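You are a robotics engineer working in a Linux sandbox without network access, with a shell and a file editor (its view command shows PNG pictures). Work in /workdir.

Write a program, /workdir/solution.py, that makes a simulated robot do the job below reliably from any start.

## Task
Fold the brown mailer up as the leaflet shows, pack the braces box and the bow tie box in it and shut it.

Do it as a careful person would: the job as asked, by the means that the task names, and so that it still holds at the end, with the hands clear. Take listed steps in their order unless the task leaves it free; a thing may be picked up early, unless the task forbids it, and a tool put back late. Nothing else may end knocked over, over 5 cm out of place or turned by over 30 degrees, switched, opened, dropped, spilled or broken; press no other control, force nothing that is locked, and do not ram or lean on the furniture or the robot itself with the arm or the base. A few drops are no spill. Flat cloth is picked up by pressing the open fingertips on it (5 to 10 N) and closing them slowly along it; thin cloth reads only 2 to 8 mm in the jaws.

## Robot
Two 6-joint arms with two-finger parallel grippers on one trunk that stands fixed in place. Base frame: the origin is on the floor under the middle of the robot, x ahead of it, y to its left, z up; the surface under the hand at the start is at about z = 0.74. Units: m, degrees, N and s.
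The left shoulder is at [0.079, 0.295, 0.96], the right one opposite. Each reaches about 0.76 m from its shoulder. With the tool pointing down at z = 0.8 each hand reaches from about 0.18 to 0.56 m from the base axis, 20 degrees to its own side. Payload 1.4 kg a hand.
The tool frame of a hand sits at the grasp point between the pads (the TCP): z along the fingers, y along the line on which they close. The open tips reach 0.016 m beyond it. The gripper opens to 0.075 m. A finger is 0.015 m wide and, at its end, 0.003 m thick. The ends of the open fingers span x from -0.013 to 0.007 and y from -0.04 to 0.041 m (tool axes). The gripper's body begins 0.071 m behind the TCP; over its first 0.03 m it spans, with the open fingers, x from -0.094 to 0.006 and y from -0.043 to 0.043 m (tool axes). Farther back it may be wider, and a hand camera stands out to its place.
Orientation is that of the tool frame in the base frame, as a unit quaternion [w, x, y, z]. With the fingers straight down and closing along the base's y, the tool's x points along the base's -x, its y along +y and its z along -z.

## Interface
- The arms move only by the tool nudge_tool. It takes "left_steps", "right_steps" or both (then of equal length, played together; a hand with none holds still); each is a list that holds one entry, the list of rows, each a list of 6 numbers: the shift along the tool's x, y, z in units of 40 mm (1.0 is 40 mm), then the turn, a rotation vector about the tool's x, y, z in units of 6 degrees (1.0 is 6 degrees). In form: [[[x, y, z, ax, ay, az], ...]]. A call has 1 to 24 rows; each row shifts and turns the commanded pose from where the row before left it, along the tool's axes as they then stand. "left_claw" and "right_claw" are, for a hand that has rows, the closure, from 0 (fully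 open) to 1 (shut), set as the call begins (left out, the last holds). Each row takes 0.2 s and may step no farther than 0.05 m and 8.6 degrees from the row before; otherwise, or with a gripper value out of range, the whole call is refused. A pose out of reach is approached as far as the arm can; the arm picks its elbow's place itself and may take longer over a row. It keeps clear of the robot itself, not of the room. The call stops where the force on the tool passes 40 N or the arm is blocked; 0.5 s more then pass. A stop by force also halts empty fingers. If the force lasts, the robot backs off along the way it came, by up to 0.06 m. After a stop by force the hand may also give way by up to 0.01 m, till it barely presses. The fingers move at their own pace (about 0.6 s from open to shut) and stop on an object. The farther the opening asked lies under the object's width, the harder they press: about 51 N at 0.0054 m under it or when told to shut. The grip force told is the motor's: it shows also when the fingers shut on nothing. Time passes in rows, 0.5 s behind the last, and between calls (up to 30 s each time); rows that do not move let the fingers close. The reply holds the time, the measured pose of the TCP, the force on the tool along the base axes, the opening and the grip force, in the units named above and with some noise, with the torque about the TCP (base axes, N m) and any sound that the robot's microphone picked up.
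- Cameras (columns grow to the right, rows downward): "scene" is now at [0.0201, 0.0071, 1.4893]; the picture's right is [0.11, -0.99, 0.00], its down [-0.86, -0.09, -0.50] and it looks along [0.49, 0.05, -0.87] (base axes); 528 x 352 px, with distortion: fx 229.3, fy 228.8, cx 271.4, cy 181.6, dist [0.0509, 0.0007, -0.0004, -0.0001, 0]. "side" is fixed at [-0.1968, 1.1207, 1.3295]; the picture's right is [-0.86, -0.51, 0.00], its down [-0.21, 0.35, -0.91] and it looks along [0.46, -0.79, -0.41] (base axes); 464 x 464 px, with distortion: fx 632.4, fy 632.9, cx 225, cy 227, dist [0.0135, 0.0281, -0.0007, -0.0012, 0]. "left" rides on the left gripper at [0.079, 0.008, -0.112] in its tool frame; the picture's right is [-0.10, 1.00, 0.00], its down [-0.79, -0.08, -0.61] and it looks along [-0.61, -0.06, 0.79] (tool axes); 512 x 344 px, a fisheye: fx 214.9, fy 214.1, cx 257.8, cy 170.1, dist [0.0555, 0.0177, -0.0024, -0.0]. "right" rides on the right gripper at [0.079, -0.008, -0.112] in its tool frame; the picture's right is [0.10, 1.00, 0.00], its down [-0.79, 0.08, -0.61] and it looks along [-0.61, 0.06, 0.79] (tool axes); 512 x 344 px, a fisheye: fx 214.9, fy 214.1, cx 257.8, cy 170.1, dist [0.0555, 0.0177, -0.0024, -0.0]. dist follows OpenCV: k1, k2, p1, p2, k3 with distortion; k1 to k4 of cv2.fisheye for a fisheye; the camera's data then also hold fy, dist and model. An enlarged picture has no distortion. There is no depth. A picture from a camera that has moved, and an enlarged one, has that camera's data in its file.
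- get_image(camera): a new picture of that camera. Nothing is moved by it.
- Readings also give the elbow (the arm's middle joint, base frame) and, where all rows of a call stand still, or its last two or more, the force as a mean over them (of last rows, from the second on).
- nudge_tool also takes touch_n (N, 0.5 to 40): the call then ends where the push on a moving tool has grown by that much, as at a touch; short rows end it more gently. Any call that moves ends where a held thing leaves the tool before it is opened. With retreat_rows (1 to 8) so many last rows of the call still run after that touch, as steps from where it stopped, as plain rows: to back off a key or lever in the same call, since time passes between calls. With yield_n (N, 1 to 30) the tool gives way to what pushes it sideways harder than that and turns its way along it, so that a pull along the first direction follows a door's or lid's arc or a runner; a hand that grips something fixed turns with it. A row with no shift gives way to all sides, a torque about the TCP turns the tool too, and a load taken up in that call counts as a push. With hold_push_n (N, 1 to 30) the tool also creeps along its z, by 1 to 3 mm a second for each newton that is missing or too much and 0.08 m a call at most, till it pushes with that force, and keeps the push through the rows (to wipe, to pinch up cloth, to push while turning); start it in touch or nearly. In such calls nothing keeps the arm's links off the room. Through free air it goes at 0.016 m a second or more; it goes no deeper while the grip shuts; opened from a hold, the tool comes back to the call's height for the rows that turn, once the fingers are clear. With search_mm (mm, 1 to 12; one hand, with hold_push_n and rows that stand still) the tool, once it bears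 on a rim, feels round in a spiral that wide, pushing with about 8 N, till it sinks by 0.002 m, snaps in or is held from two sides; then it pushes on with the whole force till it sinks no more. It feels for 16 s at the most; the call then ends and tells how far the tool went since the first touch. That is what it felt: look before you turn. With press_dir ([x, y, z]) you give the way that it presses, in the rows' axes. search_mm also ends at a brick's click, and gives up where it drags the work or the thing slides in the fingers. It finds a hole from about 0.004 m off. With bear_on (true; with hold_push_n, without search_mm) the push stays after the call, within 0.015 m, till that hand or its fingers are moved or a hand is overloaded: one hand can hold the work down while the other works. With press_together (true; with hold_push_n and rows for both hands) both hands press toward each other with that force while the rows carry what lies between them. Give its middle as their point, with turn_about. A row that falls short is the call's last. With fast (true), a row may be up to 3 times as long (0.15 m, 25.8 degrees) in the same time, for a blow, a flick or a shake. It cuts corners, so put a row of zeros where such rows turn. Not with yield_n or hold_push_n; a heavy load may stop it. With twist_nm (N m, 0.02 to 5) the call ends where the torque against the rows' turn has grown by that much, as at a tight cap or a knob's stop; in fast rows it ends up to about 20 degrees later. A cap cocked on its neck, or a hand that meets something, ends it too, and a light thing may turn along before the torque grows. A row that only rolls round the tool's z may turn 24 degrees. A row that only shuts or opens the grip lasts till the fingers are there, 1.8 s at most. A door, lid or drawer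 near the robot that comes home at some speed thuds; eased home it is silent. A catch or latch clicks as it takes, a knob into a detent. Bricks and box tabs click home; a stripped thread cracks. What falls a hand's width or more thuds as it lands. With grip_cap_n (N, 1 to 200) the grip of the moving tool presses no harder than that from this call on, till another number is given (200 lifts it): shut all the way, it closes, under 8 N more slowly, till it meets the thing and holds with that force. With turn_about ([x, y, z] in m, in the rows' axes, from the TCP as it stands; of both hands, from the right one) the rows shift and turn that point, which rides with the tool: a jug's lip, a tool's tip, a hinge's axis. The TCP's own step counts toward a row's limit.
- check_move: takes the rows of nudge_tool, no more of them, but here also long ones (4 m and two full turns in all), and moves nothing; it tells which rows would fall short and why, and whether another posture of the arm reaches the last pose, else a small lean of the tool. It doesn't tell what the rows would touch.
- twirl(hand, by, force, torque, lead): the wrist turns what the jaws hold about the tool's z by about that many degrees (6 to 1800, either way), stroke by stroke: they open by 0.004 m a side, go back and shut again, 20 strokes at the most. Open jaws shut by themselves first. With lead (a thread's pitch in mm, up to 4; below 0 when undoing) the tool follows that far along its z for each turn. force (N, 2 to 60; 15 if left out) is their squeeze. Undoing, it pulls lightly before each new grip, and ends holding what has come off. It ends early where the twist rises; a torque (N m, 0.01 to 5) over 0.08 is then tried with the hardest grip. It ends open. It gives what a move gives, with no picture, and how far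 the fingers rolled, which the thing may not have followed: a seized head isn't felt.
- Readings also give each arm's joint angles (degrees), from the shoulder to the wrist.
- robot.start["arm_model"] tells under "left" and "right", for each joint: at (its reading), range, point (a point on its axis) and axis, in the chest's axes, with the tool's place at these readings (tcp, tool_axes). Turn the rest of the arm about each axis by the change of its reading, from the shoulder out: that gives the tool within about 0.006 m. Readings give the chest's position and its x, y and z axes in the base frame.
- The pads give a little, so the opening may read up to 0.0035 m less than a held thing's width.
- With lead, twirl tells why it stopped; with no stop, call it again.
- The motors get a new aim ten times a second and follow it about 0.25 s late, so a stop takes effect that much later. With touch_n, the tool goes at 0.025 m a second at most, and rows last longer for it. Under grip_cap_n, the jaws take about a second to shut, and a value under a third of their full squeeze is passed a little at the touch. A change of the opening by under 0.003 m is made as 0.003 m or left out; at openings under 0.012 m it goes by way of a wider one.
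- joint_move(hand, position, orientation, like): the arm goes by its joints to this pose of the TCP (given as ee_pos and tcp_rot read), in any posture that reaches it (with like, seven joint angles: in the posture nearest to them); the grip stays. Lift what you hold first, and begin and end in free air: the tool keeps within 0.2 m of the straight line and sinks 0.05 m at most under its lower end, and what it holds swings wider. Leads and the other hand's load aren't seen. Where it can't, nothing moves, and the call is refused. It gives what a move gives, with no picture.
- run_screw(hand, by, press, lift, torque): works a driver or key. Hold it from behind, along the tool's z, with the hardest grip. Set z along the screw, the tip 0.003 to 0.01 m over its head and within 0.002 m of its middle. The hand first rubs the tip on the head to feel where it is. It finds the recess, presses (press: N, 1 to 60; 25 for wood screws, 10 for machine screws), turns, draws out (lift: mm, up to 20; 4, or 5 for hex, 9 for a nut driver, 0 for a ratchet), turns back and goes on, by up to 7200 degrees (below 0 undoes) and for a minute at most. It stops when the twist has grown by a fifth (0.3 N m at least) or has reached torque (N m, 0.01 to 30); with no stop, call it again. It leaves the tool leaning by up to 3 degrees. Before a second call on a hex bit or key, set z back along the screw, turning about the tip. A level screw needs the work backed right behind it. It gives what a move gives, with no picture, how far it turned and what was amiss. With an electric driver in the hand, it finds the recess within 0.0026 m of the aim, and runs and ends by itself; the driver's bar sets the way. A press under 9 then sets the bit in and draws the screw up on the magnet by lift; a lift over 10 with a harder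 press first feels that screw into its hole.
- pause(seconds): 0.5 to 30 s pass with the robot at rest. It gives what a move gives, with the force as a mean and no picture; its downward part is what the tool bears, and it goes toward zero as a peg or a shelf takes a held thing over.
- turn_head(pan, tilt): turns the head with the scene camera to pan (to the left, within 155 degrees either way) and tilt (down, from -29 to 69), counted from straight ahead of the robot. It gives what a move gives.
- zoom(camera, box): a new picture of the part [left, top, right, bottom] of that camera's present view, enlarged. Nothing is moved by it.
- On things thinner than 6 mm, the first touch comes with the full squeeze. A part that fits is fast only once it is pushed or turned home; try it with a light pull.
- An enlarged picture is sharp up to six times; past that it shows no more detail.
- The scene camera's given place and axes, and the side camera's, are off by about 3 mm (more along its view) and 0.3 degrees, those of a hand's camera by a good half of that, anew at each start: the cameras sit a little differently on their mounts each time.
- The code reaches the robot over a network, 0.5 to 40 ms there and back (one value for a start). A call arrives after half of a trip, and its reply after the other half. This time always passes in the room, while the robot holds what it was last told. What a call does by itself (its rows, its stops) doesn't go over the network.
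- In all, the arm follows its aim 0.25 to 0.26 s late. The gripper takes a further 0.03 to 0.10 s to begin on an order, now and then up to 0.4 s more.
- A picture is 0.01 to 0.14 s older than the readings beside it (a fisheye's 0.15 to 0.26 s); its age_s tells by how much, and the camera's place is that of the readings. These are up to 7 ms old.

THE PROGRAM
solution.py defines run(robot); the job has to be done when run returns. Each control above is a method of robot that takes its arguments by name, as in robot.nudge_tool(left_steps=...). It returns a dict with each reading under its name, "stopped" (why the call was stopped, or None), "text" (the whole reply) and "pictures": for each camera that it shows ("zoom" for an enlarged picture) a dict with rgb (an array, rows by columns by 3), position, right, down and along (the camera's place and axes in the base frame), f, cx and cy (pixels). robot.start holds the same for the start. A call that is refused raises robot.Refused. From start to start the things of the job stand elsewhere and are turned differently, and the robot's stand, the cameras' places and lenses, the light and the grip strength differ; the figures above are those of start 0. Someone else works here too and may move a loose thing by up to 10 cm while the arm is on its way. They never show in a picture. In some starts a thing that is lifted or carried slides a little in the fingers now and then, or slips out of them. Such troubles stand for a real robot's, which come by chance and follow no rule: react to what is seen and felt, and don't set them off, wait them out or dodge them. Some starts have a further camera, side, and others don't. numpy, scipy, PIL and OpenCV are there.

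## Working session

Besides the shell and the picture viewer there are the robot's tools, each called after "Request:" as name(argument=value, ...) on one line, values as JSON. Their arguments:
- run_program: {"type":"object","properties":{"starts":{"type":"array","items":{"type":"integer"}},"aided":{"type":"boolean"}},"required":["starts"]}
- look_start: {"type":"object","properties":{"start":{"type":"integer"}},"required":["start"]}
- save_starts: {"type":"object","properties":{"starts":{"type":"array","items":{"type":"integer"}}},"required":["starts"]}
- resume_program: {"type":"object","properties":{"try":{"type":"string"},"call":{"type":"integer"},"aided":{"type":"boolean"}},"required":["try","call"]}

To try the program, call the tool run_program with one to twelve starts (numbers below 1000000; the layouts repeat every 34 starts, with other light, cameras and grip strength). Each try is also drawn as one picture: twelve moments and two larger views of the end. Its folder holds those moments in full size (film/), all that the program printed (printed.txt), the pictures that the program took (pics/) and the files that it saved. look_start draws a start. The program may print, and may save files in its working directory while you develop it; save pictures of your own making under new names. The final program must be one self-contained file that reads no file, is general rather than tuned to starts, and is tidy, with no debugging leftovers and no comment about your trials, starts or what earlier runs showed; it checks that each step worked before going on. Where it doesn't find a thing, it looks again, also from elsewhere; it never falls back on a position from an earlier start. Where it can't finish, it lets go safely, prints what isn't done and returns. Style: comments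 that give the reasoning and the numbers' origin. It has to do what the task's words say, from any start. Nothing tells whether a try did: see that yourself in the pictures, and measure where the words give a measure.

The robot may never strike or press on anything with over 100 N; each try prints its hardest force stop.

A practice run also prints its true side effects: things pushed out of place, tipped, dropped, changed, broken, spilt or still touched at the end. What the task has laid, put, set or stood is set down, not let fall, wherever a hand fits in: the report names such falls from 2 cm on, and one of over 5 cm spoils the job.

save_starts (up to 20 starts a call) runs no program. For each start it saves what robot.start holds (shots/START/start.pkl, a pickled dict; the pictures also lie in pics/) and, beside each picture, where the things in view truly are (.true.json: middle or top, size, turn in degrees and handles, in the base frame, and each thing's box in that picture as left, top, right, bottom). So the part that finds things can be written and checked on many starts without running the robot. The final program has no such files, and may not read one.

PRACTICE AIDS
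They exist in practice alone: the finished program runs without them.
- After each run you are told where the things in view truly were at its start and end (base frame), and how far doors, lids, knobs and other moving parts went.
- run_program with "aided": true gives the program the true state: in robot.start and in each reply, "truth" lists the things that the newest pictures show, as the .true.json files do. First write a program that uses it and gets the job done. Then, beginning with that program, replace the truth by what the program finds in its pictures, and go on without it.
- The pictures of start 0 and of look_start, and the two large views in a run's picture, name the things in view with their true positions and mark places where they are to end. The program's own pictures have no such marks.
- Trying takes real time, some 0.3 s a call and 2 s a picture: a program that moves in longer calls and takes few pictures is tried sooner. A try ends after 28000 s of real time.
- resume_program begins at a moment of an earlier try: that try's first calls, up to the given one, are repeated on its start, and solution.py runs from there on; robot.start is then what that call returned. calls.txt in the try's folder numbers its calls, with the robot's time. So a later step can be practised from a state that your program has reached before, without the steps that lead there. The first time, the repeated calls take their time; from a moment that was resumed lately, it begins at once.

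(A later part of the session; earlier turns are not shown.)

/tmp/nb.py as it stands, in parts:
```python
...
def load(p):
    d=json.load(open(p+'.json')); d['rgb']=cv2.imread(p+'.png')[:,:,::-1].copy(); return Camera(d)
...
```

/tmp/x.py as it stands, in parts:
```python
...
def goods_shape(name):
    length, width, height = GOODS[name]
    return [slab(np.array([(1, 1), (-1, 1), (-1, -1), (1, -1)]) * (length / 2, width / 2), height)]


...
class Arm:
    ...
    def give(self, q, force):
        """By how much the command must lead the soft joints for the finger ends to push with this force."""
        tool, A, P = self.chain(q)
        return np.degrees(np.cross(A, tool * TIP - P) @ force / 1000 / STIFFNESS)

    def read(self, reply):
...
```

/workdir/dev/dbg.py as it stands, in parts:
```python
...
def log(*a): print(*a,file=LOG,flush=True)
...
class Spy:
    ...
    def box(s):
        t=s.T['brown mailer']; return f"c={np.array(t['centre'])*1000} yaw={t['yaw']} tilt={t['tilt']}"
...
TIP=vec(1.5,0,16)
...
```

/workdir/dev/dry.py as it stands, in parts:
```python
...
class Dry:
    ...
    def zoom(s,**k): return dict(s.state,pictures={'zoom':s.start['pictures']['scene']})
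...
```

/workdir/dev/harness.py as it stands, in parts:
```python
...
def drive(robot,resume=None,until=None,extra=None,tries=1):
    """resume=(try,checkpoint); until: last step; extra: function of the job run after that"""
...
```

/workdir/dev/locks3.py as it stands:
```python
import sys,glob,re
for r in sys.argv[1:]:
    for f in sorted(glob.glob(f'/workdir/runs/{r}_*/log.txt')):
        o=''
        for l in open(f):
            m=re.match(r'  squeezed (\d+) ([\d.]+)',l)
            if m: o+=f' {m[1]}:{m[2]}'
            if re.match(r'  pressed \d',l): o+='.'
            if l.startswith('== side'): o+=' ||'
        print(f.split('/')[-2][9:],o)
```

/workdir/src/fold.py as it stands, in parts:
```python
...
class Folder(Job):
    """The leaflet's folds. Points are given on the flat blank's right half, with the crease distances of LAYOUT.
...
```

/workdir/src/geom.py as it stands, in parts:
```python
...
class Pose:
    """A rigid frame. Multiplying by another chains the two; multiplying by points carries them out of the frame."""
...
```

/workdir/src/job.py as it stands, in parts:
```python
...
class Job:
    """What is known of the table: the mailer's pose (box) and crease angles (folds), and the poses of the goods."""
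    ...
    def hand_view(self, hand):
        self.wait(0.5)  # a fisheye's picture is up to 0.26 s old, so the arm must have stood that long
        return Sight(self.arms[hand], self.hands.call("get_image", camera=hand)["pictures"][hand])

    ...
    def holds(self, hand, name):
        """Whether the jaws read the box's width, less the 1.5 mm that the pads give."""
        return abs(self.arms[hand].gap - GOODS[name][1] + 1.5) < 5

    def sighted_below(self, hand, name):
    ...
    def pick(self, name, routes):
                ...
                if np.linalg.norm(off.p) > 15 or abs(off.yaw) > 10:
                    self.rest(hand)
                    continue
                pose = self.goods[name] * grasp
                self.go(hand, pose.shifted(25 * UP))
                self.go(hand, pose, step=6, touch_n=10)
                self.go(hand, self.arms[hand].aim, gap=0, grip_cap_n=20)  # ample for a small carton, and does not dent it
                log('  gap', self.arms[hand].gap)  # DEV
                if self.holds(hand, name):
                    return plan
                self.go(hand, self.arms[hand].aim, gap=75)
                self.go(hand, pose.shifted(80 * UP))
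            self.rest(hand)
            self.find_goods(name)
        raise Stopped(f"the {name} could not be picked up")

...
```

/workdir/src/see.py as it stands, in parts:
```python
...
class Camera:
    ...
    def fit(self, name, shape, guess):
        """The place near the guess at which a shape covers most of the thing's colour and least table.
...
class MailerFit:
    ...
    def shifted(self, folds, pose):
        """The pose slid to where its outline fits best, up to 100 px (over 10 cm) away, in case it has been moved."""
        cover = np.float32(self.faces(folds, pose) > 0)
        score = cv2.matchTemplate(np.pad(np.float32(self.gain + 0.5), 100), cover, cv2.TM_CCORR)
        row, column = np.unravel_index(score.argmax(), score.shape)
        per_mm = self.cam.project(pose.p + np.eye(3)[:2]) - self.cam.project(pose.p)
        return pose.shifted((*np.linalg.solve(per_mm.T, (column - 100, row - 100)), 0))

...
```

```bash
cd /workdir; W=130 dev/S 110 'TROUBLE|  end|down False|not there'; python3 dev/locks3.py 110; grep -h "near by" runs/110_start*/log.txt | python3 -c "
import sys,re
import numpy as np
V=np.array([[float(x) for x in re.findall(r'-?\d+\.?\d*',l)] for l in sys.stdin if 'not there' not in l])
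print(len(V)); print(np.sort(V[:,0]).round(2)[:10]); print(np.sort(np.hypot(V[:,1],V[:,2])).round(1)[-15:]); print(np.sort(abs((V[:,4]+90)%180-90))[-10:])
"
```

```text
[60] close call 612 t 935  
  end [383,0,0 y-89 t0] B=91 lid=91 tuck=88 rw=94 lw=92 F=89
[61] close call 604 t 933  
  end [382,0,0 y-91 t0] B=91 lid=91 tuck=88 rw=93 lw=94 F=89
[62] close call 585 t 927  
  end [375,-2,0 y-94 t0] B=91 lid=91 tuck=88 rw=94 lw=94 F=89
[64] close call 605 t 934  
  end [376,9,0 y-91 t0] B=91 lid=91 tuck=88 rw=92 lw=93 F=89
[65] close call 656 t 1011  
  end [383,-5,0 y-92 t0] B=91 lid=91 tuck=88 rw=93 lw=93 F=89
[66] close call 636 t 973  
  end [370,-4,0 y-92 t0] B=91 lid=91 tuck=88 rw=93 lw=94 F=89
[67] close call 579 t 908  
  end [368,2,0 y-92 t0] B=91 lid=91 tuck=88 rw=94 lw=95 F=89
[68] close call 638 t 981  
  end [381,9,0 y-90 t0] B=91 lid=91 tuck=88 rw=93 lw=93 F=89
[69] close call 629 t 969  
  end [375,-12,0 y-93 t0] B=91 lid=91 tuck=89 rw=93 lw=92 F=89
[70] close call 650 t 993  
  end [373,-1,0 y-92 t0] B=91 lid=91 tuck=88 rw=92 lw=93 F=89
[71] close call 620 t 954  
  end [374,2,0 y-90 t0] B=91 lid=91 tuck=88 rw=94 lw=94 F=89
[72] close call 608 t 944  
  end [378,-4,0 y-93 t0] B=91 lid=91 tuck=88 rw=93 lw=94 F=89
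60  20:8.9..... || 20:8.9 ||
61  20:8.6...... || 20:13.8 30:8.6...... ||
62  20:9.7...... || 20:8.9 ||
64  20:11.5 30:9.5...... || 20:9.8...... 30:8.8...... ||
65  20:12.4 30:8.7...... || 20:13.8 30:10.8 12:10.3...... 30:8.7...... ||
66  20:11.0 30:8.8...... 12:8.8... || 20:11.2 30:8.8...... ||
67  20:13.8 30:9.3...... || 20:9.0 ||
68  20:10.3..... 30:8.6...... || 20:13.3 30:9.6..... 12:8.9.... ||
69  20:13.6 30:9.5...... 12:8.8... || 20:14.3 30:9.5...... ||
70  20:14.1 30:8.7...... 12:8.7.... || 20:15.3 30:10.2..... 12:8.7...... ||
71  20:13.9 30:9.5..... 12:8.8...... || 20:8.8...... ||
72  20:9.2...... || 20:9.5..... ||
40
[0.57 0.57 0.57 0.58 0.58 0.58 0.58 0.59 0.59 0.59]
[4.  4.1 4.3 4.6 4.9 5.  5.2 5.6 5.9 6.  6.2 6.4 7.  7.6 8.1]
[2. 3. 3. 3. 3. 3. 4. 4. 5. 5.]
```

```bash
cd /workdir; grep '^==' runs/110_start72/log.txt | tr '\n' ';'; cat > solution.py <<'E'
import sys; sys.path[:0]=['/workdir/dev']
from harness import *
import job
def run(robot):
    offs=[(25,20,15),(-70,60,0),(10,-8,14),(85,0,0)]
    orig=job.Job.pick
    def pick(self,name,routes):
        o=offs.pop(0) if offs else (0,0,0); log('  CORRUPT',name,o)
        self.goods[name]=(self.goods[name]*Pose(R=rot(o[2]*UP))).shifted((o[0],o[1],0)); return orig(self,name,routes)
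    job.Job.pick=pick
    oc=job.Job.calibrate; first=[1]
    def cal(self):
        if first: first.pop(); self.box=(self.box*Pose(R=rot(8*UP))).shifted((55,-60,0)); log('  CORRUPT blank')
        return oc(self)
    job.Job.calibrate=cal
    ok=Folder.hold; f2=[1]
    def hold(self,*a,**k):
        if f2: f2.pop(); self.box=self.box.shifted((45,-50,0)); log('  CORRUPT blank at first hold')
        return ok(self,*a,**k)
    Folder.hold=hold
    drive(robot,tries=3)
E
```

```text
== survey call 8 t 3;== calibrate call 62 t 48;== park1 call 76 t 63;== park2 call 77 t 63;== place call 114 t 119;== recal call 168 t 165;== cock call 201 t 221;== start_front call 224 t 259;== start_back call 247 t 296;== back call 265 t 347;== front call 294 t 408;== ear_left_front call 310 t 442;== ear_right_front call 332 t 486;== sq_front call 332 t 486;== ear_left_back call 362 t 538;== ear_right_back call 384 t 582;== sq_back call 384 t 582;== side_right call 429 t 649;== side_left call 482 t 729;== wing_right call 504 t 765;== wing_left call 527 t 803;== tuck call 548 t 840;== pack1 call 564 t 868;== pack2 call 579 t 895;== close call 608 t 944;
```

Request:
run_program(starts=[72,61], aided=true)

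```text
start 72: the program ran to its end; ended at 1157 s after 787 calls; force stops 1, the hardest at 40 N; side effects: none; picture: runs/111_start72/film.png
truly, at the start (base frame, m): brown mailer middle [0.361, 0.025, 0.741], turned 42.0 degrees; braces box middle [0.407, -0.316, 0.749], turned 21.0 degrees; brown mailer inside top [0.358, 0.028, 0.743], turned 42.0 degrees; bow tie box middle [0.456, 0.374, 0.749], turned 10.0 degrees; brown mailer left front ear middle [0.334, -0.116, 0.741], turned to -0.0 degrees (shut 90.0, open 0.0); brown mailer right lid wing middle [0.321, 0.223, 0.741], turned to 0.0 degrees (shut 90.0, open 0.0); brown mailer right back ear middle [0.388, 0.166, 0.741], turned to 0.0 degrees (shut 90.0, open 0.0); brown mailer left wall top middle [0.245, -0.082, 0.741], turned to 0.0 degrees (shut 90.0, open 0.0); brown mailer left outer wall middle [0.27, -0.059, 0.741], turned to -0.0 degrees (shut 90.0, open 0.0); brown mailer left inner wall middle [0.22, -0.104, 0.741], turned to 0.0 degrees (shut 90.0, open 0.0); brown mailer lid middle [0.245, 0.152, 0.741], turned to -0.0 degrees (shut 90.0, open 0.0); brown mailer back wall middle [0.302, 0.089, 0.741], turned to -0.0 degrees (shut 90.0, open 0.0); brown mailer right outer wall middle [0.453, 0.109, 0.741], turned to -0.0 degrees (shut 90.0, open 0.0); brown mailer front wall middle [0.42, -0.039, 0.741], turned to 0.0 degrees (shut 90.0, open 0.0); brown mailer right wall top middle [0.478, 0.132, 0.741], turned to 0.0 degrees (shut 90.0, open 0.0); brown mailer tuck flap middle [0.19, 0.212, 0.741], turned to -0.0 degrees (shut 90.0, open 0.0)
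truly, at the end (base frame, m): brown mailer middle [0.365, -0.001, 0.741], turned -91.0 degrees; braces box middle [0.363, -0.002, 0.752], turned 89.0 degrees; brown mailer inside top [0.369, -0.001, 0.743], turned -91.0 degrees; bow tie box middle [0.364, 0.002, 0.77], turned -91.0 degrees; brown mailer left wall top middle [0.367, 0.089, 0.803], turned to 87.3 degrees (shut 90.0, open 0.0); brown mailer right wall top middle [0.364, -0.091, 0.803], turned to 88.7 degrees (shut 90.0, open 0.0); brown mailer left front ear middle [0.335, 0.089, 0.771], turned to 89.5 degrees (shut 90.0, open 0.0); brown mailer left outer wall middle [0.367, 0.092, 0.772], turned to 89.6 degrees (shut 90.0, open 0.0); brown mailer right front ear middle [0.332, -0.091, 0.771], turned to 89.5 degrees (shut 90.0, open 0.0); brown mailer right outer wall middle [0.363, -0.095, 0.772], turned to 89.5 degrees (shut 90.0, open 0.0); brown mailer left inner wall middle [0.367, 0.085, 0.773], turned to 92.0 degrees (shut 90.0, open 0.0); brown mailer left lid wing middle [0.367, 0.079, 0.778], turned to 93.2 degrees (shut 90.0, open 0.0); brown mailer right inner wall middle [0.364, -0.088, 0.773], turned to 90.6 degrees (shut 90.0, open 0.0); brown mailer right lid wing middle [0.364, -0.081, 0.778], turned to 94.6 degrees (shut 90.0, open 0.0); brown mailer left back ear middle [0.398, 0.088, 0.77], turned to 89.5 degrees (shut 90.0, open 0.0); brown mailer right back ear middle [0.394, -0.092, 0.77], turned to 89.5 degrees (shut 90.0, open 0.0)
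truly, parts that move: brown mailer left front ear turns from 90 (shut) to 0 (open) degrees: -0 at the start, -19.9 to 151.1 on the way, 89.5 at the end; brown mailer right lid wing turns from 90 (shut) to 0 (open) degrees: 0 at the start, 0 to 160 on the way, 94.6 at the end; brown mailer right back ear turns from 90 (shut) to 0 (open) degrees: 0 at the start, -50.7 to 138.8 on the way, 89.5 at the end; brown mailer left wall top turns from 90 (shut) to 0 (open) degrees: 0 at the start, -0.1 to 98.5 on the way, 87.3 at the end; brown mailer left outer wall turns from 90 (shut) to 0 (open) degrees: -0 at the start, -0 to 90.4 on the way, 89.6 at the end; brown mailer left inner wall turns from 90 (shut) to 0 (open) degrees: 0 at the start, 0 to 109.4 on the way, 92 at the end; brown mailer lid turns from 90 (shut) to 0 (open) degrees: -0 at the start, -74 to 91.2 on the way, 91.2 at the end; brown mailer back wall turns from 90 (shut) to 0 (open) degrees: -0 at the start, -0.2 to 153.8 on the way, 91.2 at the end

start 61: the program ran to its end; ended at 1114 s after 746 calls; force stops 0; side effects: none; picture: runs/111_start61/film.png
truly, at the start (base frame, m): brown mailer middle [0.444, -0.098, 0.741], turned -143.0 degrees; braces box middle [0.353, -0.501, 0.749], turned -168.0 degrees; brown mailer inside top [0.446, -0.101, 0.743], turned -143.0 degrees; bow tie box middle [0.364, 0.126, 0.749], turned -154.0 degrees; brown mailer right front ear middle [0.301, -0.099, 0.741], turned to -0.0 degrees (shut 90.0, open 0.0); brown mailer front wall middle [0.392, -0.029, 0.741], turned to 0.0 degrees (shut 90.0, open 0.0); brown mailer right outer wall middle [0.345, -0.173, 0.741], turned to -0.0 degrees (shut 90.0, open 0.0); brown mailer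 right back ear middle [0.404, -0.236, 0.741], turned to 0.0 degrees (shut 90.0, open 0.0); brown mailer right inner wall middle [0.292, -0.213, 0.741], turned to 0.0 degrees (shut 90.0, open 0.0); brown mailer right wall top middle [0.318, -0.193, 0.741], turned to 0.0 degrees (shut 90.0, open 0.0); brown mailer right lid wing middle [0.465, -0.299, 0.741], turned to 0.0 degrees (shut 90.0, open 0.0); brown mailer left front ear middle [0.484, 0.04, 0.741], turned to -0.0 degrees (shut 90.0, open 0.0); brown mailer left outer wall middle [0.543, -0.023, 0.741], turned to -0.0 degrees (shut 90.0, open 0.0); brown mailer back wall middle [0.497, -0.168, 0.741], turned to -0.0 degrees (shut 90.0, open 0.0); brown mailer lid middle [0.548, -0.236, 0.741], turned to -0.0 degrees (shut 90.0, open 0.0); brown mailer left wall top middle [0.57, -0.003, 0.741], turned to 0.0 degrees (shut 90.0, open 0.0)
truly, at the end (base frame, m): brown mailer middle [0.38, 0.009, 0.741], turned -91.0 degrees; braces box middle [0.38, 0.005, 0.752], turned -91.0 degrees; brown mailer inside top [0.384, 0.008, 0.743], turned -91.0 degrees; bow tie box middle [0.38, 0.014, 0.77], turned 89.0 degrees; brown mailer left wall top middle [0.382, 0.099, 0.802], turned to 91.9 degrees (shut 90.0, open 0.0); brown mailer right wall top middle [0.379, -0.082, 0.803], turned to 88.4 degrees (shut 90.0, open 0.0); brown mailer left front ear middle [0.35, 0.099, 0.771], turned to 89.5 degrees (shut 90.0, open 0.0); brown mailer left outer wall middle [0.382, 0.102, 0.772], turned to 89.6 degrees (shut 90.0, open 0.0); brown mailer left inner wall middle [0.382, 0.095, 0.772], turned to 87.5 degrees (shut 90.0, open 0.0); brown mailer left lid wing middle [0.382, 0.089, 0.778], turned to 93.6 degrees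 (shut 90.0, open 0.0); brown mailer right outer wall middle [0.379, -0.085, 0.772], turned to 89.5 degrees (shut 90.0, open 0.0); brown mailer left back ear middle [0.413, 0.098, 0.77], turned to 89.5 degrees (shut 90.0, open 0.0); brown mailer right inner wall middle [0.379, -0.078, 0.773], turned to 90.9 degrees (shut 90.0, open 0.0); brown mailer right lid wing middle [0.379, -0.072, 0.778], turned to 94.2 degrees (shut 90.0, open 0.0); brown mailer right back ear middle [0.41, -0.082, 0.77], turned to 89.5 degrees (shut 90.0, open 0.0)
truly, parts that move: brown mailer right front ear turns from 90 (shut) to 0 (open) degrees: -0 at the start, -26.3 to 145.3 on the way, 89.5 at the end; brown mailer front wall turns from 90 (shut) to 0 (open) degrees: 0 at the start, 0 to 146 on the way, 89.2 at the end; brown mailer right outer wall turns from 90 (shut) to 0 (open) degrees: -0 at the start, -0.2 to 90.4 on the way, 89.5 at the end; brown mailer right back ear turns from 90 (shut) to 0 (open) degrees: 0 at the start, -49.8 to 142.3 on the way, 89.5 at the end; brown mailer right inner wall turns from 90 (shut) to 0 (open) degrees: 0 at the start, -1.9 to 109.2 on the way, 90.9 at the end; brown mailer right wall top turns from 90 (shut) to 0 (open) degrees: 0 at the start, -0.5 to 98.7 on the way, 88.4 at the end; brown mailer right lid wing turns from 90 (shut) to 0 (open) degrees: 0 at the start, 0 to 159.9 on the way, 94.2 at the end; brown mailer left front ear turns from 90 (shut) to 0 (open) degrees: -0 at the start, -18.6 to 147.2 on the way, 89.5 at the end
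```

```bash
cd /workdir; W=150 dev/S 111 'CORRUPT|TROUBLE|  end|down|near by|sights|== cock|lifted|pinched.*ro=-?0|>>.*stopped'
```

```text
[61] close call 746 t 1114  
  CORRUPT blank
  sights [4, 1]
  sights [8, 8]
  CORRUPT bow tie box (25, 20, 15)
  near by bow tie box 0.46 [-33.4   1.    0. ] -15
  near by bow tie box 0.62 [ 3.5 -0.3  0. ] 0
  sights [8, 8]
  CORRUPT blank at first hold
  lifted [204.9   0.   -1.8] [375,8,0 y-90 t0] ro=0 rt=-0 ri=0 lo=0 lt=-0 li=0
  lifted [193.3   0.   -1.8] [375,8,0 y-90 t0] ro=0 rt=-0 ri=0 lo=0 lt=-0 li=0
  pinched 0.0 [375,8,0 y-90 t0] ro=0 rt=-0 ri=0 lo=0 lt=-0 li=0
  lifted [205.8   0.   -1.9] [375,8,0 y-90 t0] ro=0 rt=-0 ri=0 lo=0 lt=-0 li=0
  lifted [195.8   0.   -1.9] [375,8,0 y-90 t0] ro=0 rt=-0 ri=0 lo=0 lt=-0 li=0
  pinched 0.0 [375,8,0 y-90 t0] ro=0 rt=-0 ri=0 lo=0 lt=-0 li=0
  lifted [205.9   0.   -1.8] [375,8,0 y-90 t0] ro=0 rt=-0 ri=0 lo=0 lt=-0 li=0
  lifted [196.8   0.   -1.8] [375,8,0 y-90 t0] ro=0 rt=-0 ri=0 lo=0 lt=-0 li=0
  pinched 0.0 [375,8,0 y-90 t0] ro=0 rt=-0 ri=0 lo=0 lt=-0 li=0
  lifted [204.7   0.   -1.8] [375,8,0 y-90 t0] ro=0 rt=-0 ri=0 lo=0 lt=-0 li=0
  lifted [191.8   0.   -1.8] [375,8,0 y-90 t0] ro=0 rt=-0 ri=0 lo=0 lt=-0 li=0
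  pinched 0.0 [375,8,0 y-90 t0] ro=0 rt=-0 ri=0 lo=0 lt=-0 li=0
  TROUBLE the right side flap could not be picked up ['cock_side:126']
  lifted [216.9   0.   -1.7] [375,8,0 y-90 t0] ro=6 rt=5 ri=5 lo=0 lt=-0 li=0
  lifted [216.4   0.   -1.7] [375,8,0 y-90 t0] ro=6 rt=6 ri=5 lo=0 lt=-0 li=0
== cock call 322 t 380
  lifted [216.3   0.   -2. ] [381,8,1 y-92 t0] ro=90 rt=91 ri=90 lo=5 lt=5 li=4
  lifted [215.1   0.   -2. ] [381,8,1 y-92 t0] ro=90 rt=91 ri=90 lo=7 lt=6 li=5
  CORRUPT braces box (-70, 60, 0)
  near by braces box 0.2 not there
  near by braces box 0.71 [1.3 0.9 0. ] -1
  down True right 51.7 [2.1 0.6 7.9] [390,11,0 y-89 t0]  [0.389, 0.008, 0.753] 3
  CORRUPT bow tie box (10, -8, 14)
  near by bow tie box 0.55 [-8.7  8.8  0. ] -14
  near by bow tie box 0.6 [0.  0.3 0. ] 0
  down True left 53.8 [ 1.8  0.3 27. ] [390,11,0 y-89 t0]  [0.389, 0.016, 0.771] 3
  end [380,9,0 y-91 t0] B=91 lid=91 tuck=88 rw=94 lw=94 F=89
[72] close call 787 t 1157  
  CORRUPT blank
  sights [3, 2]
  sights [7, 8]
  CORRUPT braces box (25, 20, 15)
  near by braces box 0.48 [-36.4   0.7   0. ] -15
  near by braces box 0.63 [6.5 0.4 0. ] 0
  sights [8, 8]
  CORRUPT blank at first hold
  lifted [212.    0.   -2.3] [347,1,1 y-96 t0] ro=0 rt=-0 ri=0 lo=0 lt=-0 li=0
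  lifted [201.3   0.   -2.3] [347,1,1 y-96 t0] ro=0 rt=-0 ri=0 lo=0 lt=-0 li=0
  pinched 0.0 [347,1,1 y-96 t0] ro=0 rt=-0 ri=0 lo=0 lt=-0 li=0
  lifted [215.5   0.   -2.3] [347,1,1 y-96 t0] ro=0 rt=-0 ri=0 lo=0 lt=-0 li=0
  lifted [206.2   0.   -2.3] [347,1,1 y-96 t0] ro=0 rt=-0 ri=0 lo=0 lt=-0 li=0
  pinched 0.0 [347,1,1 y-96 t0] ro=0 rt=-0 ri=0 lo=0 lt=-0 li=0
  lifted [215.5   0.   -2.2] [347,1,1 y-96 t0] ro=0 rt=-0 ri=0 lo=0 lt=-0 li=0
  lifted [207.5   0.   -2.2] [347,1,1 y-96 t0] ro=0 rt=-0 ri=0 lo=0 lt=-0 li=0
  pinched 0.0 [347,1,1 y-96 t0] ro=0 rt=-0 ri=0 lo=0 lt=-0 li=0
  lifted [211.3   0.   -2.2] [347,1,1 y-96 t0] ro=0 rt=-0 ri=0 lo=0 lt=-0 li=0
  lifted [203.1   0.   -2.2] [347,1,1 y-96 t0] ro=0 rt=-0 ri=0 lo=0 lt=-0 li=0
  pinched 0.0 [347,1,1 y-96 t0] ro=0 rt=-0 ri=0 lo=0 lt=-0 li=0
  TROUBLE the right side flap could not be picked up ['cock_side:126']
  lifted [216.2   0.   -2. ] [347,1,0 y-96 t0] ro=6 rt=6 ri=5 lo=0 lt=-0 li=0
  lifted [216.   0.  -2.] [347,1,0 y-96 t0] ro=6 rt=6 ri=6 lo=0 lt=-0 li=0
   >> 315 stopped in row 2 (left hand): the force on the tool passed its limit a []
== cock call 334 t 391
  lifted [215.5   0.   -1.8] [370,3,0 y-88 t0] ro=90 rt=91 ri=89 lo=6 lt=5 li=5
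  lifted [215.1   0.   -1.8] [371,3,0 y-88 t0] ro=90 rt=91 ri=89 lo=6 lt=5 li=4
  CORRUPT braces box (-70, 60, 0)
  near by braces box 0.22 not there
  near by braces box 0.6 [-3.8  0.2  0. ] -180
  down True right 51.7 [2.2 0.1 8.8] [377,2,0 y-88 t0]  [0.375, 0.001, 0.753] 3
  CORRUPT bow tie box (10, -8, 14)
  near by bow tie box 0.57 [-10.9  10.1   0. ] -18
  near by bow tie box 0.64 [ 0.3 -0.2  0. ] -1
  down True left 53.900000000000006 [ 1.9  0.5 27.1] [377,2,0 y-88 t0]  [0.375, 0.005, 0.772] 4
  end [365,-1,0 y-91 t0] B=91 lid=91 tuck=88 rw=95 lw=93 F=89
```

```bash
cd /workdir; python3 - <<'E'
import glob,re,json,pickle,sys,numpy as np
sys.path.insert(0,'/workdir/src')
seen=set(); worst=0
for d in sorted(glob.glob('runs/*_start*')):
    n=int(d.split('start')[1]); P=sorted(glob.glob(d+'/d_*.pkl'))
    if not P or int(P[0][-7:-4])>12: continue
    T={t['name']:t for t in json.load(open(f'shots/{n%34}/pics/000_scene.true.json'))['things']}
    seen.add(n); prev={k:T[k]['centre'] for k in T}; ev=[]
    for p in P:
        D=pickle.load(open(p,'rb')); c=int(p[-7:-4])
        G=dict(D.get('goods',{})); 
        if c<70: G['brown mailer']=D['true']
        for k,t in G.items():
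            if t and k in prev:
                m=1000*np.hypot(*(np.array(t['centre'])-prev[k])[:2])
                if m>4 and abs(t['centre'][1])>0.1 or k=='brown mailer' and m>4: ev.append((c,k[:3],round(m),[round(1000*x) for x in t['centre'][:2]]))
                prev[k]=t['centre']
    ev=[e for e in ev if e[1]=='bro' or e[0]<66 or e[0]>170 or abs(e[3][1])<340]
    if ev: print(d,ev)
print(len(seen),sorted(seen))
E
```

```text
Traceback (most recent call last):
  File "<stdin>", line 8, in <module>
KeyError: 'centre'
```

```bash
cd /workdir; python3 - <<'E'
import glob,re,json,pickle,sys,numpy as np
sys.path.insert(0,'/workdir/src')
seen=set(); worst=0
for d in sorted(glob.glob('runs/*_start*')):
    n=int(d.split('start')[1]); P=sorted(glob.glob(d+'/d_*.pkl'))
    if not P or int(P[0][-7:-4])>12: continue
    T={t['name']:t for t in json.load(open(f'shots/{n%34}/pics/000_scene.true.json'))['things']}
    seen.add(n); prev={k:T[k]['centre'] for k in T if 'centre' in T[k]}; ev=[]
    for p in P:
        D=pickle.load(open(p,'rb')); c=int(p[-7:-4])
        G=dict(D.get('goods',{})); 
        if c<70: G['brown mailer']=D['true']
        for k,t in G.items():
            if t and k in prev:
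                m=1000*np.hypot(*(np.array(t['centre'])-prev[k])[:2])
                if m>4 and abs(t['centre'][1])>0.1 or k=='brown mailer' and m>4: ev.append((c,k[:3],round(m),[round(1000*x) for x in t['centre'][:2]]))
                prev[k]=t['centre']
    ev=[e for e in ev if e[1]=='bro' or e[0]<66 or e[0]>170 or abs(e[3][1])<340]
    if ev: print(d,ev)
print(len(seen),sorted(seen))
E
```

```text
runs/089_start13 [(607, 'bra', 449, [285, 420]), (607, 'bow', 446, [287, 427])]
runs/089_start16 [(600, 'bra', 434, [256, 410]), (600, 'bow', 426, [269, 410])]
runs/094_start23 [(629, 'bra', 30, [417, -344])]
runs/094_start25 [(585, 'bow', 57, [370, 429])]
70 [0, 1, 2, 3, 4, 5, 6, 7, 8, 9, 10, 11, 12, 13, 14, 15, 16, 17, 18, 19, 20, 21, 22, 23, 24, 25, 26, 27, 28, 29, 33, 34, 35, 36, 37, 38, 39, 40, 41, 42, 43, 44, 45, 46, 47, 48, 49, 50, 51, 52, 53, 54, 55, 56, 57, 58, 59, 60, 61, 62, 63, 64, 65, 66, 67, 68, 69, 70, 71, 72]
```

```bash
cd /workdir; for n in 23 25; do sed -n '/== tuck/,/== pack2/p' runs/094_start$n/log.txt | cut -c1-220; done
```

```text
== tuck call 616 t 908
  share braces box 0.0
  locate braces box 0.92 [ 424. -372.  740.]
  near by braces box 0.72 [-2.6 -2.2  0. ] 0
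  gap 51.6
  down False right 15.9 [320.   24.8  22.1] [388,8,0 y-90 t0]  [0.417, -0.344, 0.749] 0
  track [385.4   1.  -91.1] [388,8,0 y-90 t0]  
  share braces box 0.0
  locate braces box 0.94 [ 412. -344.  740.]
  near by braces box 0.72 [-1.9 -2.2  0. ] -1
  gap 51.6
  down True right 51.6 [ 2.   1.3 10.7] [388,8,0 y-90 t0]  [0.387, 0.006, 0.753] 3
  track [385.4   1.  -91. ] [388,8,0 y-90 t0]  
  share braces box 0.33
== pack1 call 645 t 951
  share bow tie box 0.0
  locate bow tie box 0.69 [428. 380. 740.]
  near by bow tie box 0.62 [0.5 1.1 0. ] 180
  gap 53.8
  down True left 53.8 [-0.   0.6 28.7] [388,8,0 y-90 t0]  [0.386, 0.011, 0.771] 4
  track [385.3   1.1 -91.1] [388,8,0 y-90 t0]  
  share bow tie box 0.29
== pack2 call 660 t 977
== tuck call 555 t 851
  share braces box 0.0
  locate braces box 0.9 [ 488. -408.  740.]
  near by braces box 0.69 [-1.9  1.9  0. ] 0
  gap 51.7
  down True right 51.7 [1.5 0.7 9.1] [375,16,0 y-90 t0]  [0.373, 0.015, 0.753] 3
  track [384.6  10.4 -90.4] [375,16,0 y-90 t0]  
  share braces box 0.3
== pack1 call 571 t 880
  share bow tie box 0.0
  locate bow tie box 0.76 [368. 368. 740.]
  near by bow tie box 0.61 [ 2.6 -1.7  0. ] 179
   >> 578 stopped in row 5 (left hand): the force on the tool changed by as much []
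  gap 56.9
  down False left 0.0 [-2.2  0.2 92.3] [375,16,0 y-90 t0]  [0.37, 0.429, 0.749] 0
  track [384.8  10.2 -90.4] [375,16,0 y-90 t0]  
  share bow tie box 0.0
  locate bow tie box 0.76 [384. 420. 740.]
  near by bow tie box 0.63 [-1.8 -1.9  0. ] 1
  gap 53.8
  down True left 53.8 [ 0.4  1.4 29.3] [375,16,0 y-90 t0]  [0.376, 0.018, 0.772] 4
  track [385.2  10.2 -90.4] [375,16,0 y-90 t0]  
  share bow tie box 0.31
== pack2 call 600 t 929
```

```bash
cd /workdir/runs/094_start25; sed -n 572,590p calls.txt; ls pics | tail -22 | tr '\n' ' '; grep -n "stopped" log.txt | cut -c1-200; sed -n 1,60p /workdir/dev/dbg.py | cut -c1-220
```

```text
572 880.6 s get_image
573 882.1 s joint_move
574 883.0 s nudge_tool
575 884.0 s pause
576 884.1 s get_image
577 885.3 s nudge_tool
578 886.9 s nudge_tool
579 888.1 s nudge_tool
580 893.5 s nudge_tool
581 895.7 s nudge_tool
582 896.8 s nudge_tool
583 901.4 s nudge_tool
584 902.6 s joint_move
585 902.6 s zoom
586 903.1 s get_image
587 904.6 s joint_move
588 905.5 s nudge_tool
589 906.5 s pause
590 906.6 s get_image
599_scene.json 599_scene.png 603_right.json 603_right.png 614_zoom.json 614_zoom.png 615_scene.json 615_scene.png 619_left.json 619_left.png 628_zoom.json 628_zoom.png 629_scene.json 629_scene.png 633_left.json 633_left.png 643_zoom.json 643_zoom.png 665_zoom.json 665_zoom.png 673_zoom.json 673_zoom.png 202:   >> 578 stopped in row 5 (left hand): the force on the tool changed by as much []
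import sys,os,json,pickle,re; sys.path.insert(0,'/workdir/src')
from see import *
np.set_printoptions(precision=1,suppress=True,linewidth=200)
LOG=open('log.txt','w')
def log(*a): print(*a,file=LOG,flush=True)
AB={'front wall':'F','back wall':'B','lid':'lid','tuck flap':'tuck'}
for s_,c_ in (('left','l'),('right','r')):
    for n_,a_ in (('front ear','fe'),('back ear','be'),('outer wall','o'),('wall top','t'),('inner wall','i'),('lid wing','w')): AB[s_+' '+n_]=c_+a_
class Spy:
    """wraps the robot: keeps truth, logs odd replies"""
    watch=True
    def __init__(s,r):
        s.r=r; s.start={**pickle.load(open(f'/workdir/shots/{start_no()%34}/start.pkl','rb')),**r.start} if 'arm_model' not in r.start else r.start; s.Refused=r.Refused; s.n=0; s.T={}; s.seen=[]; s.note(r.start); s.cams=
    def note(s,r):
        if 'truth' in r:
            s.seen=[t['name'].replace('brown mailer ','') for t in r['truth']]
            s.T.update(zip(s.seen,r['truth']))
    def __getattr__(s,name):
        def f(**k):
            b=s.T.get('brown mailer'); s.n+=1; r=getattr(s.r,name)(**k); s.note(r); c=s.T.get('brown mailer')
            if b and c and s.watch:
                d=1000*(np.array(c['centre'])-b['centre'])
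                if np.linalg.norm(d)>4 or abs(wrap(c['yaw']-b['yaw']))>2:
                    import inspect; log('   ~~',s.n,name,d.round(),c['yaw']-b['yaw'],'/'.join(f'{f.function}:{f.lineno}' for f in inspect.stack()[::-1] if f.filename.endswith(('job.py','fold.py','pack.py')) and f.functio
            if name in('nudge_tool','joint_move','pause'):
                s.last=r
                ex=[l for l in r['text'].split('\n') if l.strip() and not l.startswith(('time','left_','right_','chest','head','left joints','right joints','stops so far'))]
                if 'held thing' in (r['stopped'] or '') and len(ex)<2: return r
                if ex or r['stopped']: log('   >>',s.n,(r['stopped'] or '')[:70],[e[:90] for e in ex if not e.startswith('stopped')])
            return r
        return f
    def A(s,*ks):
        d={AB[n]:s.T[n]['now'] for n in s.seen if n in AB}
        return ' '.join(f"{k}={d[k]:.0f}" if k in d else k+'=?' for k in (ks or sorted(d)))
    def a(s,k):
        return [s.T[n]['now'] for n in s.T if AB.get(n)==k][0]
    def box(s):
        t=s.T['brown mailer']; return f"c={np.array(t['centre'])*1000} yaw={t['yaw']} tilt={t['tilt']}"
    def snap(s,cam,P=None,rad=150,name=None):
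        if cam not in s.cams or P is None or cam in HANDS: p=s.get_image(camera=cam)['pictures'][cam]; s.cams[cam]=Camera(p)
        if P is not None:
            c=s.cams[cam]; u,v=c.project(P)[0]; r=rad*c.f[0]/np.linalg.norm(P-c.pose.p); H,W=c.rgb.shape[:2]; w=r*W/H
            p=s.zoom(camera=cam,box=[float(max(0,u-w)),float(max(0,v-r)),float(min(W,u+w)),float(min(H,v+r))])['pictures']['zoom']
        if name: cv2.imwrite(name+'.png',p['rgb'][:,:,::-1])
        return p
def start_no(): return int(re.search(r'start(\d+)',os.getcwd()).group(1))
DOWN=np.diag([-1.,1,-1])
def rest(h): return Pose((300,420*(1 if h=='left' else -1),1000),DOWN)
def views(arm,B,n=8):
    C=[]
    for dx,dy in ((-60,60),(40,60),(-60,-40),(40,-40),(0,0)):
        for yaw in range(-160,161,40):
            for tilt in ((0,0),(0,35),(35,0),(-35,0),(0,-25)):
                R=rot((0,0,yaw))@DOWN@rot((*tilt,0)); P=Pose(B.p+(dx,dy*arm.side,110),R)
                c=P*(79,0,-112); al=R@(-0.61,0,0.79)
                if al[2]>-0.55 or np.linalg.norm(c+al*(TABLE-c[2])/al[2]-B*(0,30,0))>120 or (P*(-44,0,-190))[0]<240: continue
                q,miss=arm.joints_for(P,arm.first_guess(P))
                if miss<1 and arm.margin(q)>8: C.append((q,P))
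    Q=np.array([c[0] for c in C])*(2,2,2,1,1,.5); I=[int(np.argmin(np.linalg.norm(Q-Q.mean(0),axis=1)))]
    while len(I)<n: I.append(int(np.argmax(np.linalg.norm(Q[:,None]-Q[I],axis=2).min(1))))
```

```bash
cd /workdir; cat > solution.py <<'E'
import sys; sys.path[:0]=['/workdir/dev']
from harness import *
import job
def run(robot):
    og=job.Job.go
    def go(self,hand,*w,**k):
        r=og(self,hand,*w,**k); R.get_image(camera='scene'); t=R.T['bow tie box']
        log('   go',R.n,(self.arms[hand].pose*TIP),round(self.arms[hand].gap,1),t['centre'],t['yaw'],t['tilt'],r['stopped'] and r['stopped'][:40]); return r
    job.Job.go=go
    drive(robot,resume=('094_start25','pack1'),until='pack2',tries=3)
E
```

```text
(no output)
```

Request:
resume_program(try="094_start25", call=571, aided=true)

```text
start 25: the program ran to its end; ended at 917 s after 41 calls; force stops 0; side effects: none; picture: runs/112_start25/film.png
truly, at the start (base frame, m): brown mailer middle [0.412, -0.033, 0.741], turned -60.0 degrees; braces box middle [0.482, -0.405, 0.749], turned 30.0 degrees; brown mailer inside top [0.416, -0.031, 0.743], turned -60.0 degrees; bow tie box middle [0.352, 0.284, 0.749], turned -55.0 degrees; brown mailer left wall top middle [0.334, 0.104, 0.741], turned to 0.0 degrees (shut 90.0, open 0.0); brown mailer left outer wall middle [0.351, 0.075, 0.741], turned to -0.0 degrees (shut 90.0, open 0.0); brown mailer left inner wall middle [0.318, 0.133, 0.741], turned to 0.0 degrees (shut 90.0, open 0.0); brown mailer left front ear middle [0.281, 0.024, 0.741], turned to -0.0 degrees (shut 90.0, open 0.0); brown mailer right front ear middle [0.395, -0.175, 0.741], turned to -0.0 degrees (shut 90.0, open 0.0); brown mailer left back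 ear middle [0.43, 0.109, 0.741], turned to 0.0 degrees (shut 90.0, open 0.0); brown mailer front wall middle [0.337, -0.076, 0.741], turned to 0.0 degrees (shut 90.0, open 0.0); brown mailer right outer wall middle [0.474, -0.141, 0.741], turned to -0.0 degrees (shut 90.0, open 0.0); brown mailer right wall top middle [0.491, -0.17, 0.741], turned to 0.0 degrees (shut 90.0, open 0.0); brown mailer right inner wall middle [0.507, -0.199, 0.741], turned to 0.0 degrees (shut 90.0, open 0.0); brown mailer back wall middle [0.488, 0.01, 0.741], turned to -0.0 degrees (shut 90.0, open 0.0); brown mailer left lid wing middle [0.511, 0.144, 0.741], turned to 0.0 degrees (shut 90.0, open 0.0)
truly, at the end (base frame, m): brown mailer middle [0.375, 0.016, 0.741], turned -90.0 degrees; braces box middle [0.373, 0.015, 0.752], turned 90.0 degrees; brown mailer inside top [0.379, 0.016, 0.743], turned -90.0 degrees; bow tie box middle [0.375, 0.017, 0.77], turned -90.0 degrees; brown mailer left wall top middle [0.375, 0.106, 0.803], turned to 81.1 degrees (shut 90.0, open 0.0); brown mailer left lid wing middle [0.456, 0.097, 0.858], turned to 93.6 degrees (shut 90.0, open 0.0); brown mailer left front ear middle [0.343, 0.106, 0.771], turned to 89.5 degrees (shut 90.0, open 0.0); brown mailer left outer wall middle [0.375, 0.109, 0.772], turned to 89.6 degrees (shut 90.0, open 0.0); brown mailer right wall top middle [0.376, -0.075, 0.803], turned to 89.2 degrees (shut 90.0, open 0.0); brown mailer left inner wall middle [0.375, 0.102, 0.774], turned to 98.2 degrees (shut 90.0, open 0.0); brown mailer left back ear middle [0.407, 0.106, 0.771], turned to 89.5 degrees (shut 90.0, open 0.0); brown mailer right lid wing middle [0.456, -0.065, 0.858], turned to 93.2 degrees (shut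 90.0, open 0.0); brown mailer right front ear middle [0.344, -0.075, 0.771], turned to 89.5 degrees (shut 90.0, open 0.0); brown mailer right outer wall middle [0.376, -0.078, 0.772], turned to 89.5 degrees (shut 90.0, open 0.0); brown mailer right inner wall middle [0.376, -0.071, 0.773], turned to 90.2 degrees (shut 90.0, open 0.0)
truly, parts that move: brown mailer left wall top turns from 90 (shut) to 0 (open) degrees: 0 at the start, 0 to 98.4 on the way, 81.1 at the end; brown mailer left outer wall turns from 90 (shut) to 0 (open) degrees: -0 at the start, -0 to 90.4 on the way, 89.6 at the end; brown mailer left inner wall turns from 90 (shut) to 0 (open) degrees: 0 at the start, -0.1 to 109.7 on the way, 98.2 at the end; brown mailer left front ear turns from 90 (shut) to 0 (open) degrees: -0 at the start, -20.2 to 148.8 on the way, 89.5 at the end; brown mailer right front ear turns from 90 (shut) to 0 (open) degrees: -0 at the start, -27.9 to 149.7 on the way, 89.5 at the end; brown mailer left back ear turns from 90 (shut) to 0 (open) degrees: 0 at the start, -47.6 to 140 on the way, 89.5 at the end; brown mailer front wall turns from 90 (shut) to 0 (open) degrees: 0 at the start, 0 to 146.5 on the way, 89.6 at the end; brown mailer right outer wall turns from 90 (shut) to 0 (open) degrees: -0 at the start, -0.2 to 90.4 on the way, 89.5 at the end
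```

```bash
cd /workdir; cat runs/112_*/log.txt | cut -c1-160; tail -3 runs/112_*/printed.txt
```

```text
  track [384.7  10.2 -90.4] [375,16,0 y-90 t0]  
  share bow tie box 0.0
  locate bow tie box 0.76 [368. 368. 740.]
   go 576 [369.2 371.1 825.5] 74.9 [0.354, 0.374, 0.749] 0.0 0 None
  near by bow tie box 0.62 [ 2.4 -2.2  0. ] -1
   go 580 [371.8 368.8 771.4] 74.9 [0.368, 0.428, 0.749] 0.0 0 None
   >> 581 stopped in row 5 (left hand): the force on the tool changed by as much []
   go 582 [370.9 370.2 756.4] 74.9 [0.37, 0.434, 0.749] 0.0 0 stopped in row 5 (left hand): the force 
   go 584 [372.2 369.6 757.1] 62.9 [0.369, 0.43, 0.749] 2.0 0 None
  gap 62.9
   go 586 [372.6 369.4 757.1] 74.9 [0.369, 0.43, 0.749] 2.0 0 None
   go 588 [372.3 368.1 824.6] 74.9 [0.369, 0.43, 0.749] 2.0 0 None
  locate bow tie box 0.77 [384. 424. 740.]
   go 593 [387.  427.4 826.2] 74.9 [0.369, 0.43, 0.749] 2.0 0 None
  near by bow tie box 0.62 [ 0.9 -2.8  0. ] -1
   go 597 [388.9 424.9 770.9] 74.9 [0.369, 0.43, 0.749] 2.0 0 None
   go 599 [388.3 425.6 746.7] 74.9 [0.369, 0.43, 0.749] 2.0 0 None
   go 601 [388.7 424.9 745.5] 53.8 [0.37, 0.429, 0.75] 2.0 0 None
  gap 53.8
   go 604 [386.    9.8 827.8] 53.8 [0.376, 0.016, 0.831] -90.0 3 None
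   go 606 [386.   10.5 767.8] 53.8 [0.375, 0.017, 0.771] -90.0 3 None
  down True left 53.8 [ 0.3  1.3 27.8] [375,16,0 y-90 t0]  [0.375, 0.017, 0.771] 3
   go 608 [387.4   9.3 768.3] 61.9 [0.375, 0.017, 0.77] -90.0 0 None
   go 610 [372.6 240.6 847.1] 61.9 [0.375, 0.017, 0.77] -90.0 0 None
  track [385.   10.3 -90.4] [375,16,0 y-90 t0]  
  share bow tie box 0.3
== pack2 call 612 t 918
```

```bash
cd /workdir; grep -h "^  gap" runs/09*_start*/log.txt runs/1[01]*_start*/log.txt | awk '{printf "%.1f\n",$2}' | sort -n | uniq -c | tr '\n' ';'; grep -h "^  down" runs/1[01]*_start*/log.txt | awk '{printf "%.1f\n",$4}' | sort -n | uniq -c | tr '\n' ';'; python3 - <<'E'
s=open('src/job.py').read()
s=s.replace('''        """Whether the jaws read the box's width, less the 1.5 mm that the pads give."""
        return abs(self.arms[hand].gap - GOODS[name][1] + 1.5) < 5
''','''        """Whether the jaws read the box's width, less the up to 3.5 mm that the pads give."""
        return -4 < self.arms[hand].gap - GOODS[name][1] < 1.5

    def holds_middle(self, hand, name):
        """Whether the box was still in its place as the jaws closed; 20 mm is all the room that its ends will have."""
        seen = self.hand_view(hand).cam.fit(name, goods_shape(name), self.goods[name])
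        log('  in hand', name, (self.goods[name].inv() * seen).p, round((self.goods[name].inv() * seen).yaw))  # DEV
        return np.linalg.norm(seen.p - self.goods[name].p) < 20
''')
s=s.replace('''                if self.holds(hand, name):
                    return plan''','''                if self.holds(hand, name) and self.holds_middle(hand, name):
                    return plan''')
open('src/job.py','w').write(s)
E
cat > solution.py <<'E'
import sys; sys.path[:0]=['/workdir/dev']
from harness import *
import job
def run(robot):
    offs=[(35,0),(-35,0),(0,0),(50,3),(-26,0),(0,0)]
    o1=job.Job.sighted_below
    def sb(self,hand,name):
        off=o1(self,hand,name); o=offs.pop(0) if offs else (0,0); log('  CORRUPT',o)
        if o==(0,0): return off
        self.goods[name]=self.goods[name]*Pose((*o,0)); return off
    job.Job.sighted_below=sb
    drive(robot,resume=('110_start72','tuck'),until='pack2',tries=3)
E
```

```text
      7 0.0;      1 0.4;      1 35.0;      7 51.4;     11 51.5;     22 51.6;     33 51.7;      6 51.8;      1 51.9;     13 53.6;     16 53.7;     27 53.8;     15 53.9;     15 54.0;      4 54.1;      1 56.9;      2 62.9;      3 51.4;      3 51.5;     12 51.6;     19 51.7;      4 51.8;      9 53.6;     10 53.7;     13 53.8;      5 53.9;      4 54.0;      1 54.1;
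```

Request:
resume_program(try="110_start72", call=548, aided=true)

```text
start 72: the program ran to its end; ended at 922 s after 62 calls; force stops 0; side effects: none; picture: runs/113_start72/film.png
truly, at the start (base frame, m): brown mailer middle [0.361, 0.025, 0.741], turned 42.0 degrees; braces box middle [0.407, -0.316, 0.749], turned 21.0 degrees; brown mailer inside top [0.358, 0.028, 0.743], turned 42.0 degrees; bow tie box middle [0.456, 0.374, 0.749], turned 10.0 degrees; brown mailer left front ear middle [0.334, -0.116, 0.741], turned to -0.0 degrees (shut 90.0, open 0.0); brown mailer right lid wing middle [0.321, 0.223, 0.741], turned to 0.0 degrees (shut 90.0, open 0.0); brown mailer right back ear middle [0.388, 0.166, 0.741], turned to 0.0 degrees (shut 90.0, open 0.0); brown mailer left wall top middle [0.245, -0.082, 0.741], turned to 0.0 degrees (shut 90.0, open 0.0); brown mailer left outer wall middle [0.27, -0.059, 0.741], turned to -0.0 degrees (shut 90.0, open 0.0); brown mailer left inner wall middle [0.22, -0.104, 0.741], turned to 0.0 degrees (shut 90.0, open 0.0); brown mailer lid middle [0.245, 0.152, 0.741], turned to -0.0 degrees (shut 90.0, open 0.0); brown mailer back wall middle [0.302, 0.089, 0.741], turned to -0.0 degrees (shut 90.0, open 0.0); brown mailer right outer wall middle [0.453, 0.109, 0.741], turned to -0.0 degrees (shut 90.0, open 0.0); brown mailer front wall middle [0.42, -0.039, 0.741], turned to 0.0 degrees (shut 90.0, open 0.0); brown mailer right wall top middle [0.478, 0.132, 0.741], turned to 0.0 degrees (shut 90.0, open 0.0); brown mailer tuck flap middle [0.19, 0.212, 0.741], turned to -0.0 degrees (shut 90.0, open 0.0)
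truly, at the end (base frame, m): brown mailer middle [0.387, -0.002, 0.741], turned -92.0 degrees; braces box middle [0.385, -0.004, 0.752], turned 88.0 degrees; brown mailer inside top [0.391, -0.002, 0.743], turned -92.0 degrees; bow tie box middle [0.385, 0.045, 0.795], turned -90.0 degrees; brown mailer right wall top middle [0.384, -0.092, 0.803], turned to 88.7 degrees (shut 90.0, open 0.0); brown mailer left wall top middle [0.39, 0.088, 0.803], turned to 80.7 degrees (shut 90.0, open 0.0); brown mailer right lid wing middle [0.462, -0.086, 0.859], turned to 92.8 degrees (shut 90.0, open 0.0); brown mailer left lid wing middle [0.468, 0.076, 0.859], turned to 93.7 degrees (shut 90.0, open 0.0); brown mailer left front ear middle [0.358, 0.089, 0.771], turned to 89.5 degrees (shut 90.0, open 0.0); brown mailer right front ear middle [0.352, -0.091, 0.771], turned to 89.5 degrees (shut 90.0, open 0.0); brown mailer right outer wall middle [0.384, -0.096, 0.772], turned to 89.5 degrees (shut 90.0, open 0.0); brown mailer left outer wall middle [0.39, 0.091, 0.772], turned to 89.6 degrees (shut 90.0, open 0.0); brown mailer right inner wall middle [0.384, -0.089, 0.773], turned to 90.7 degrees (shut 90.0, open 0.0); brown mailer left inner wall middle [0.39, 0.084, 0.774], turned to 98.5 degrees (shut 90.0, open 0.0); brown mailer right back ear middle [0.416, -0.093, 0.771], turned to 89.5 degrees (shut 90.0, open 0.0); brown mailer left back ear middle [0.422, 0.087, 0.771], turned to 89.5 degrees (shut 90.0, open 0.0)
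truly, parts that move: brown mailer left front ear turns from 90 (shut) to 0 (open) degrees: -0 at the start, -19.7 to 146.3 on the way, 89.5 at the end; brown mailer right lid wing turns from 90 (shut) to 0 (open) degrees: 0 at the start, 0 to 157.2 on the way, 92.8 at the end; brown mailer right back ear turns from 90 (shut) to 0 (open) degrees: 0 at the start, -51.4 to 138.9 on the way, 89.5 at the end; brown mailer left wall top turns from 90 (shut) to 0 (open) degrees: 0 at the start, -0.1 to 99.3 on the way, 80.7 at the end; brown mailer left outer wall turns from 90 (shut) to 0 (open) degrees: -0 at the start, -0 to 90.4 on the way, 89.6 at the end; brown mailer left inner wall turns from 90 (shut) to 0 (open) degrees: 0 at the start, 0 to 108.8 on the way, 98.5 at the end; brown mailer lid turns from 90 (shut) to 0 (open) degrees: -0 at the start, -71.8 to 10.8 on the way, -41.3 at the end; brown mailer back wall turns from 90 (shut) to 0 (open) degrees: -0 at the start, -0.2 to 154 on the way, 89.1 at the end
```

```bash
cd /workdir; cat runs/113_*/log.txt | cut -c1-160; tail -3 runs/113_*/printed.txt; cd runs/113_*; ls pics | grep -E 'left.png|right.png' | tr '\n' ' '
```

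```text
  track [390.1  -1.7 -91.7] [387,-3,0 y-92 t0]  
  share braces box 0.0
  locate braces box 0.97 [ 392. -376.  740.]
  near by braces box 0.63 [-3.6  2.1  0. ] -1
  CORRUPT (35, 0)
  gap 51.7
  in hand braces box [-71.5  -0.6   0. ] 0
  locate braces box 0.97 [ 392. -376.  740.]
  near by braces box 0.62 [-3.8  1.3  0. ] 0
  CORRUPT (-35, 0)
  gap 51.7
  in hand braces box [48.6 -0.1  0. ] 0
  locate braces box 0.97 [ 392. -376.  740.]
  near by braces box 0.63 [-3.   1.6  0. ] 0
  CORRUPT (0, 0)
  gap 51.7
  in hand braces box [ 6.3 -0.4  0. ] 0
  down True right 51.7 [1.6 0.1 9.4] [387,-3,0 y-92 t0]  [0.385, -0.005, 0.753] 3
  track [391.7  -1.8 -91.8] [387,-3,0 y-92 t0]  
  share braces box 0.32
== pack1 call 593 t 895
  share bow tie box 0.0
  locate bow tie box 0.65 [460. 376. 740.]
  near by bow tie box 0.59 [-6.8 -1.9  0. ] -3
  CORRUPT (50, 3)
  gap 53.699999999999996
  in hand bow tie box [-9.1 -0.5  0. ] 3
  down True left 53.900000000000006 [ 1.3  0.1 29.1] [387,-2,0 y-92 t0]  [0.386, 0.047, 0.797] 29
  track [391.6  -1.5 -92. ] [387,-2,0 y-92 t0]  
  share bow tie box 0.26
== pack2 call 610 t 922
608_right.png 613_right.png 621_right.png 626_right.png 634_right.png 639_right.png 652_left.png 657_left.png 
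```

```bash
cd /workdir/runs/113_*; python3 - <<'E'
import cv2,numpy as np,glob
f=['613_right','626_right','639_right','657_left']
a=[cv2.imread(f'pics/{n}.png') for n in f]
z=cv2.imread(sorted(glob.glob('pics/*zoom.png'))[-1]); z=cv2.resize(z,(512,344)); y=cv2.resize(cv2.imread(sorted(glob.glob('pics/*zoom.png'))[-2]),(512,344))
cv2.imwrite('/workdir/v/m.png',np.vstack([np.hstack(a[:3]),np.hstack([a[3],y,z])]))
E
```

```text
(no output)
```

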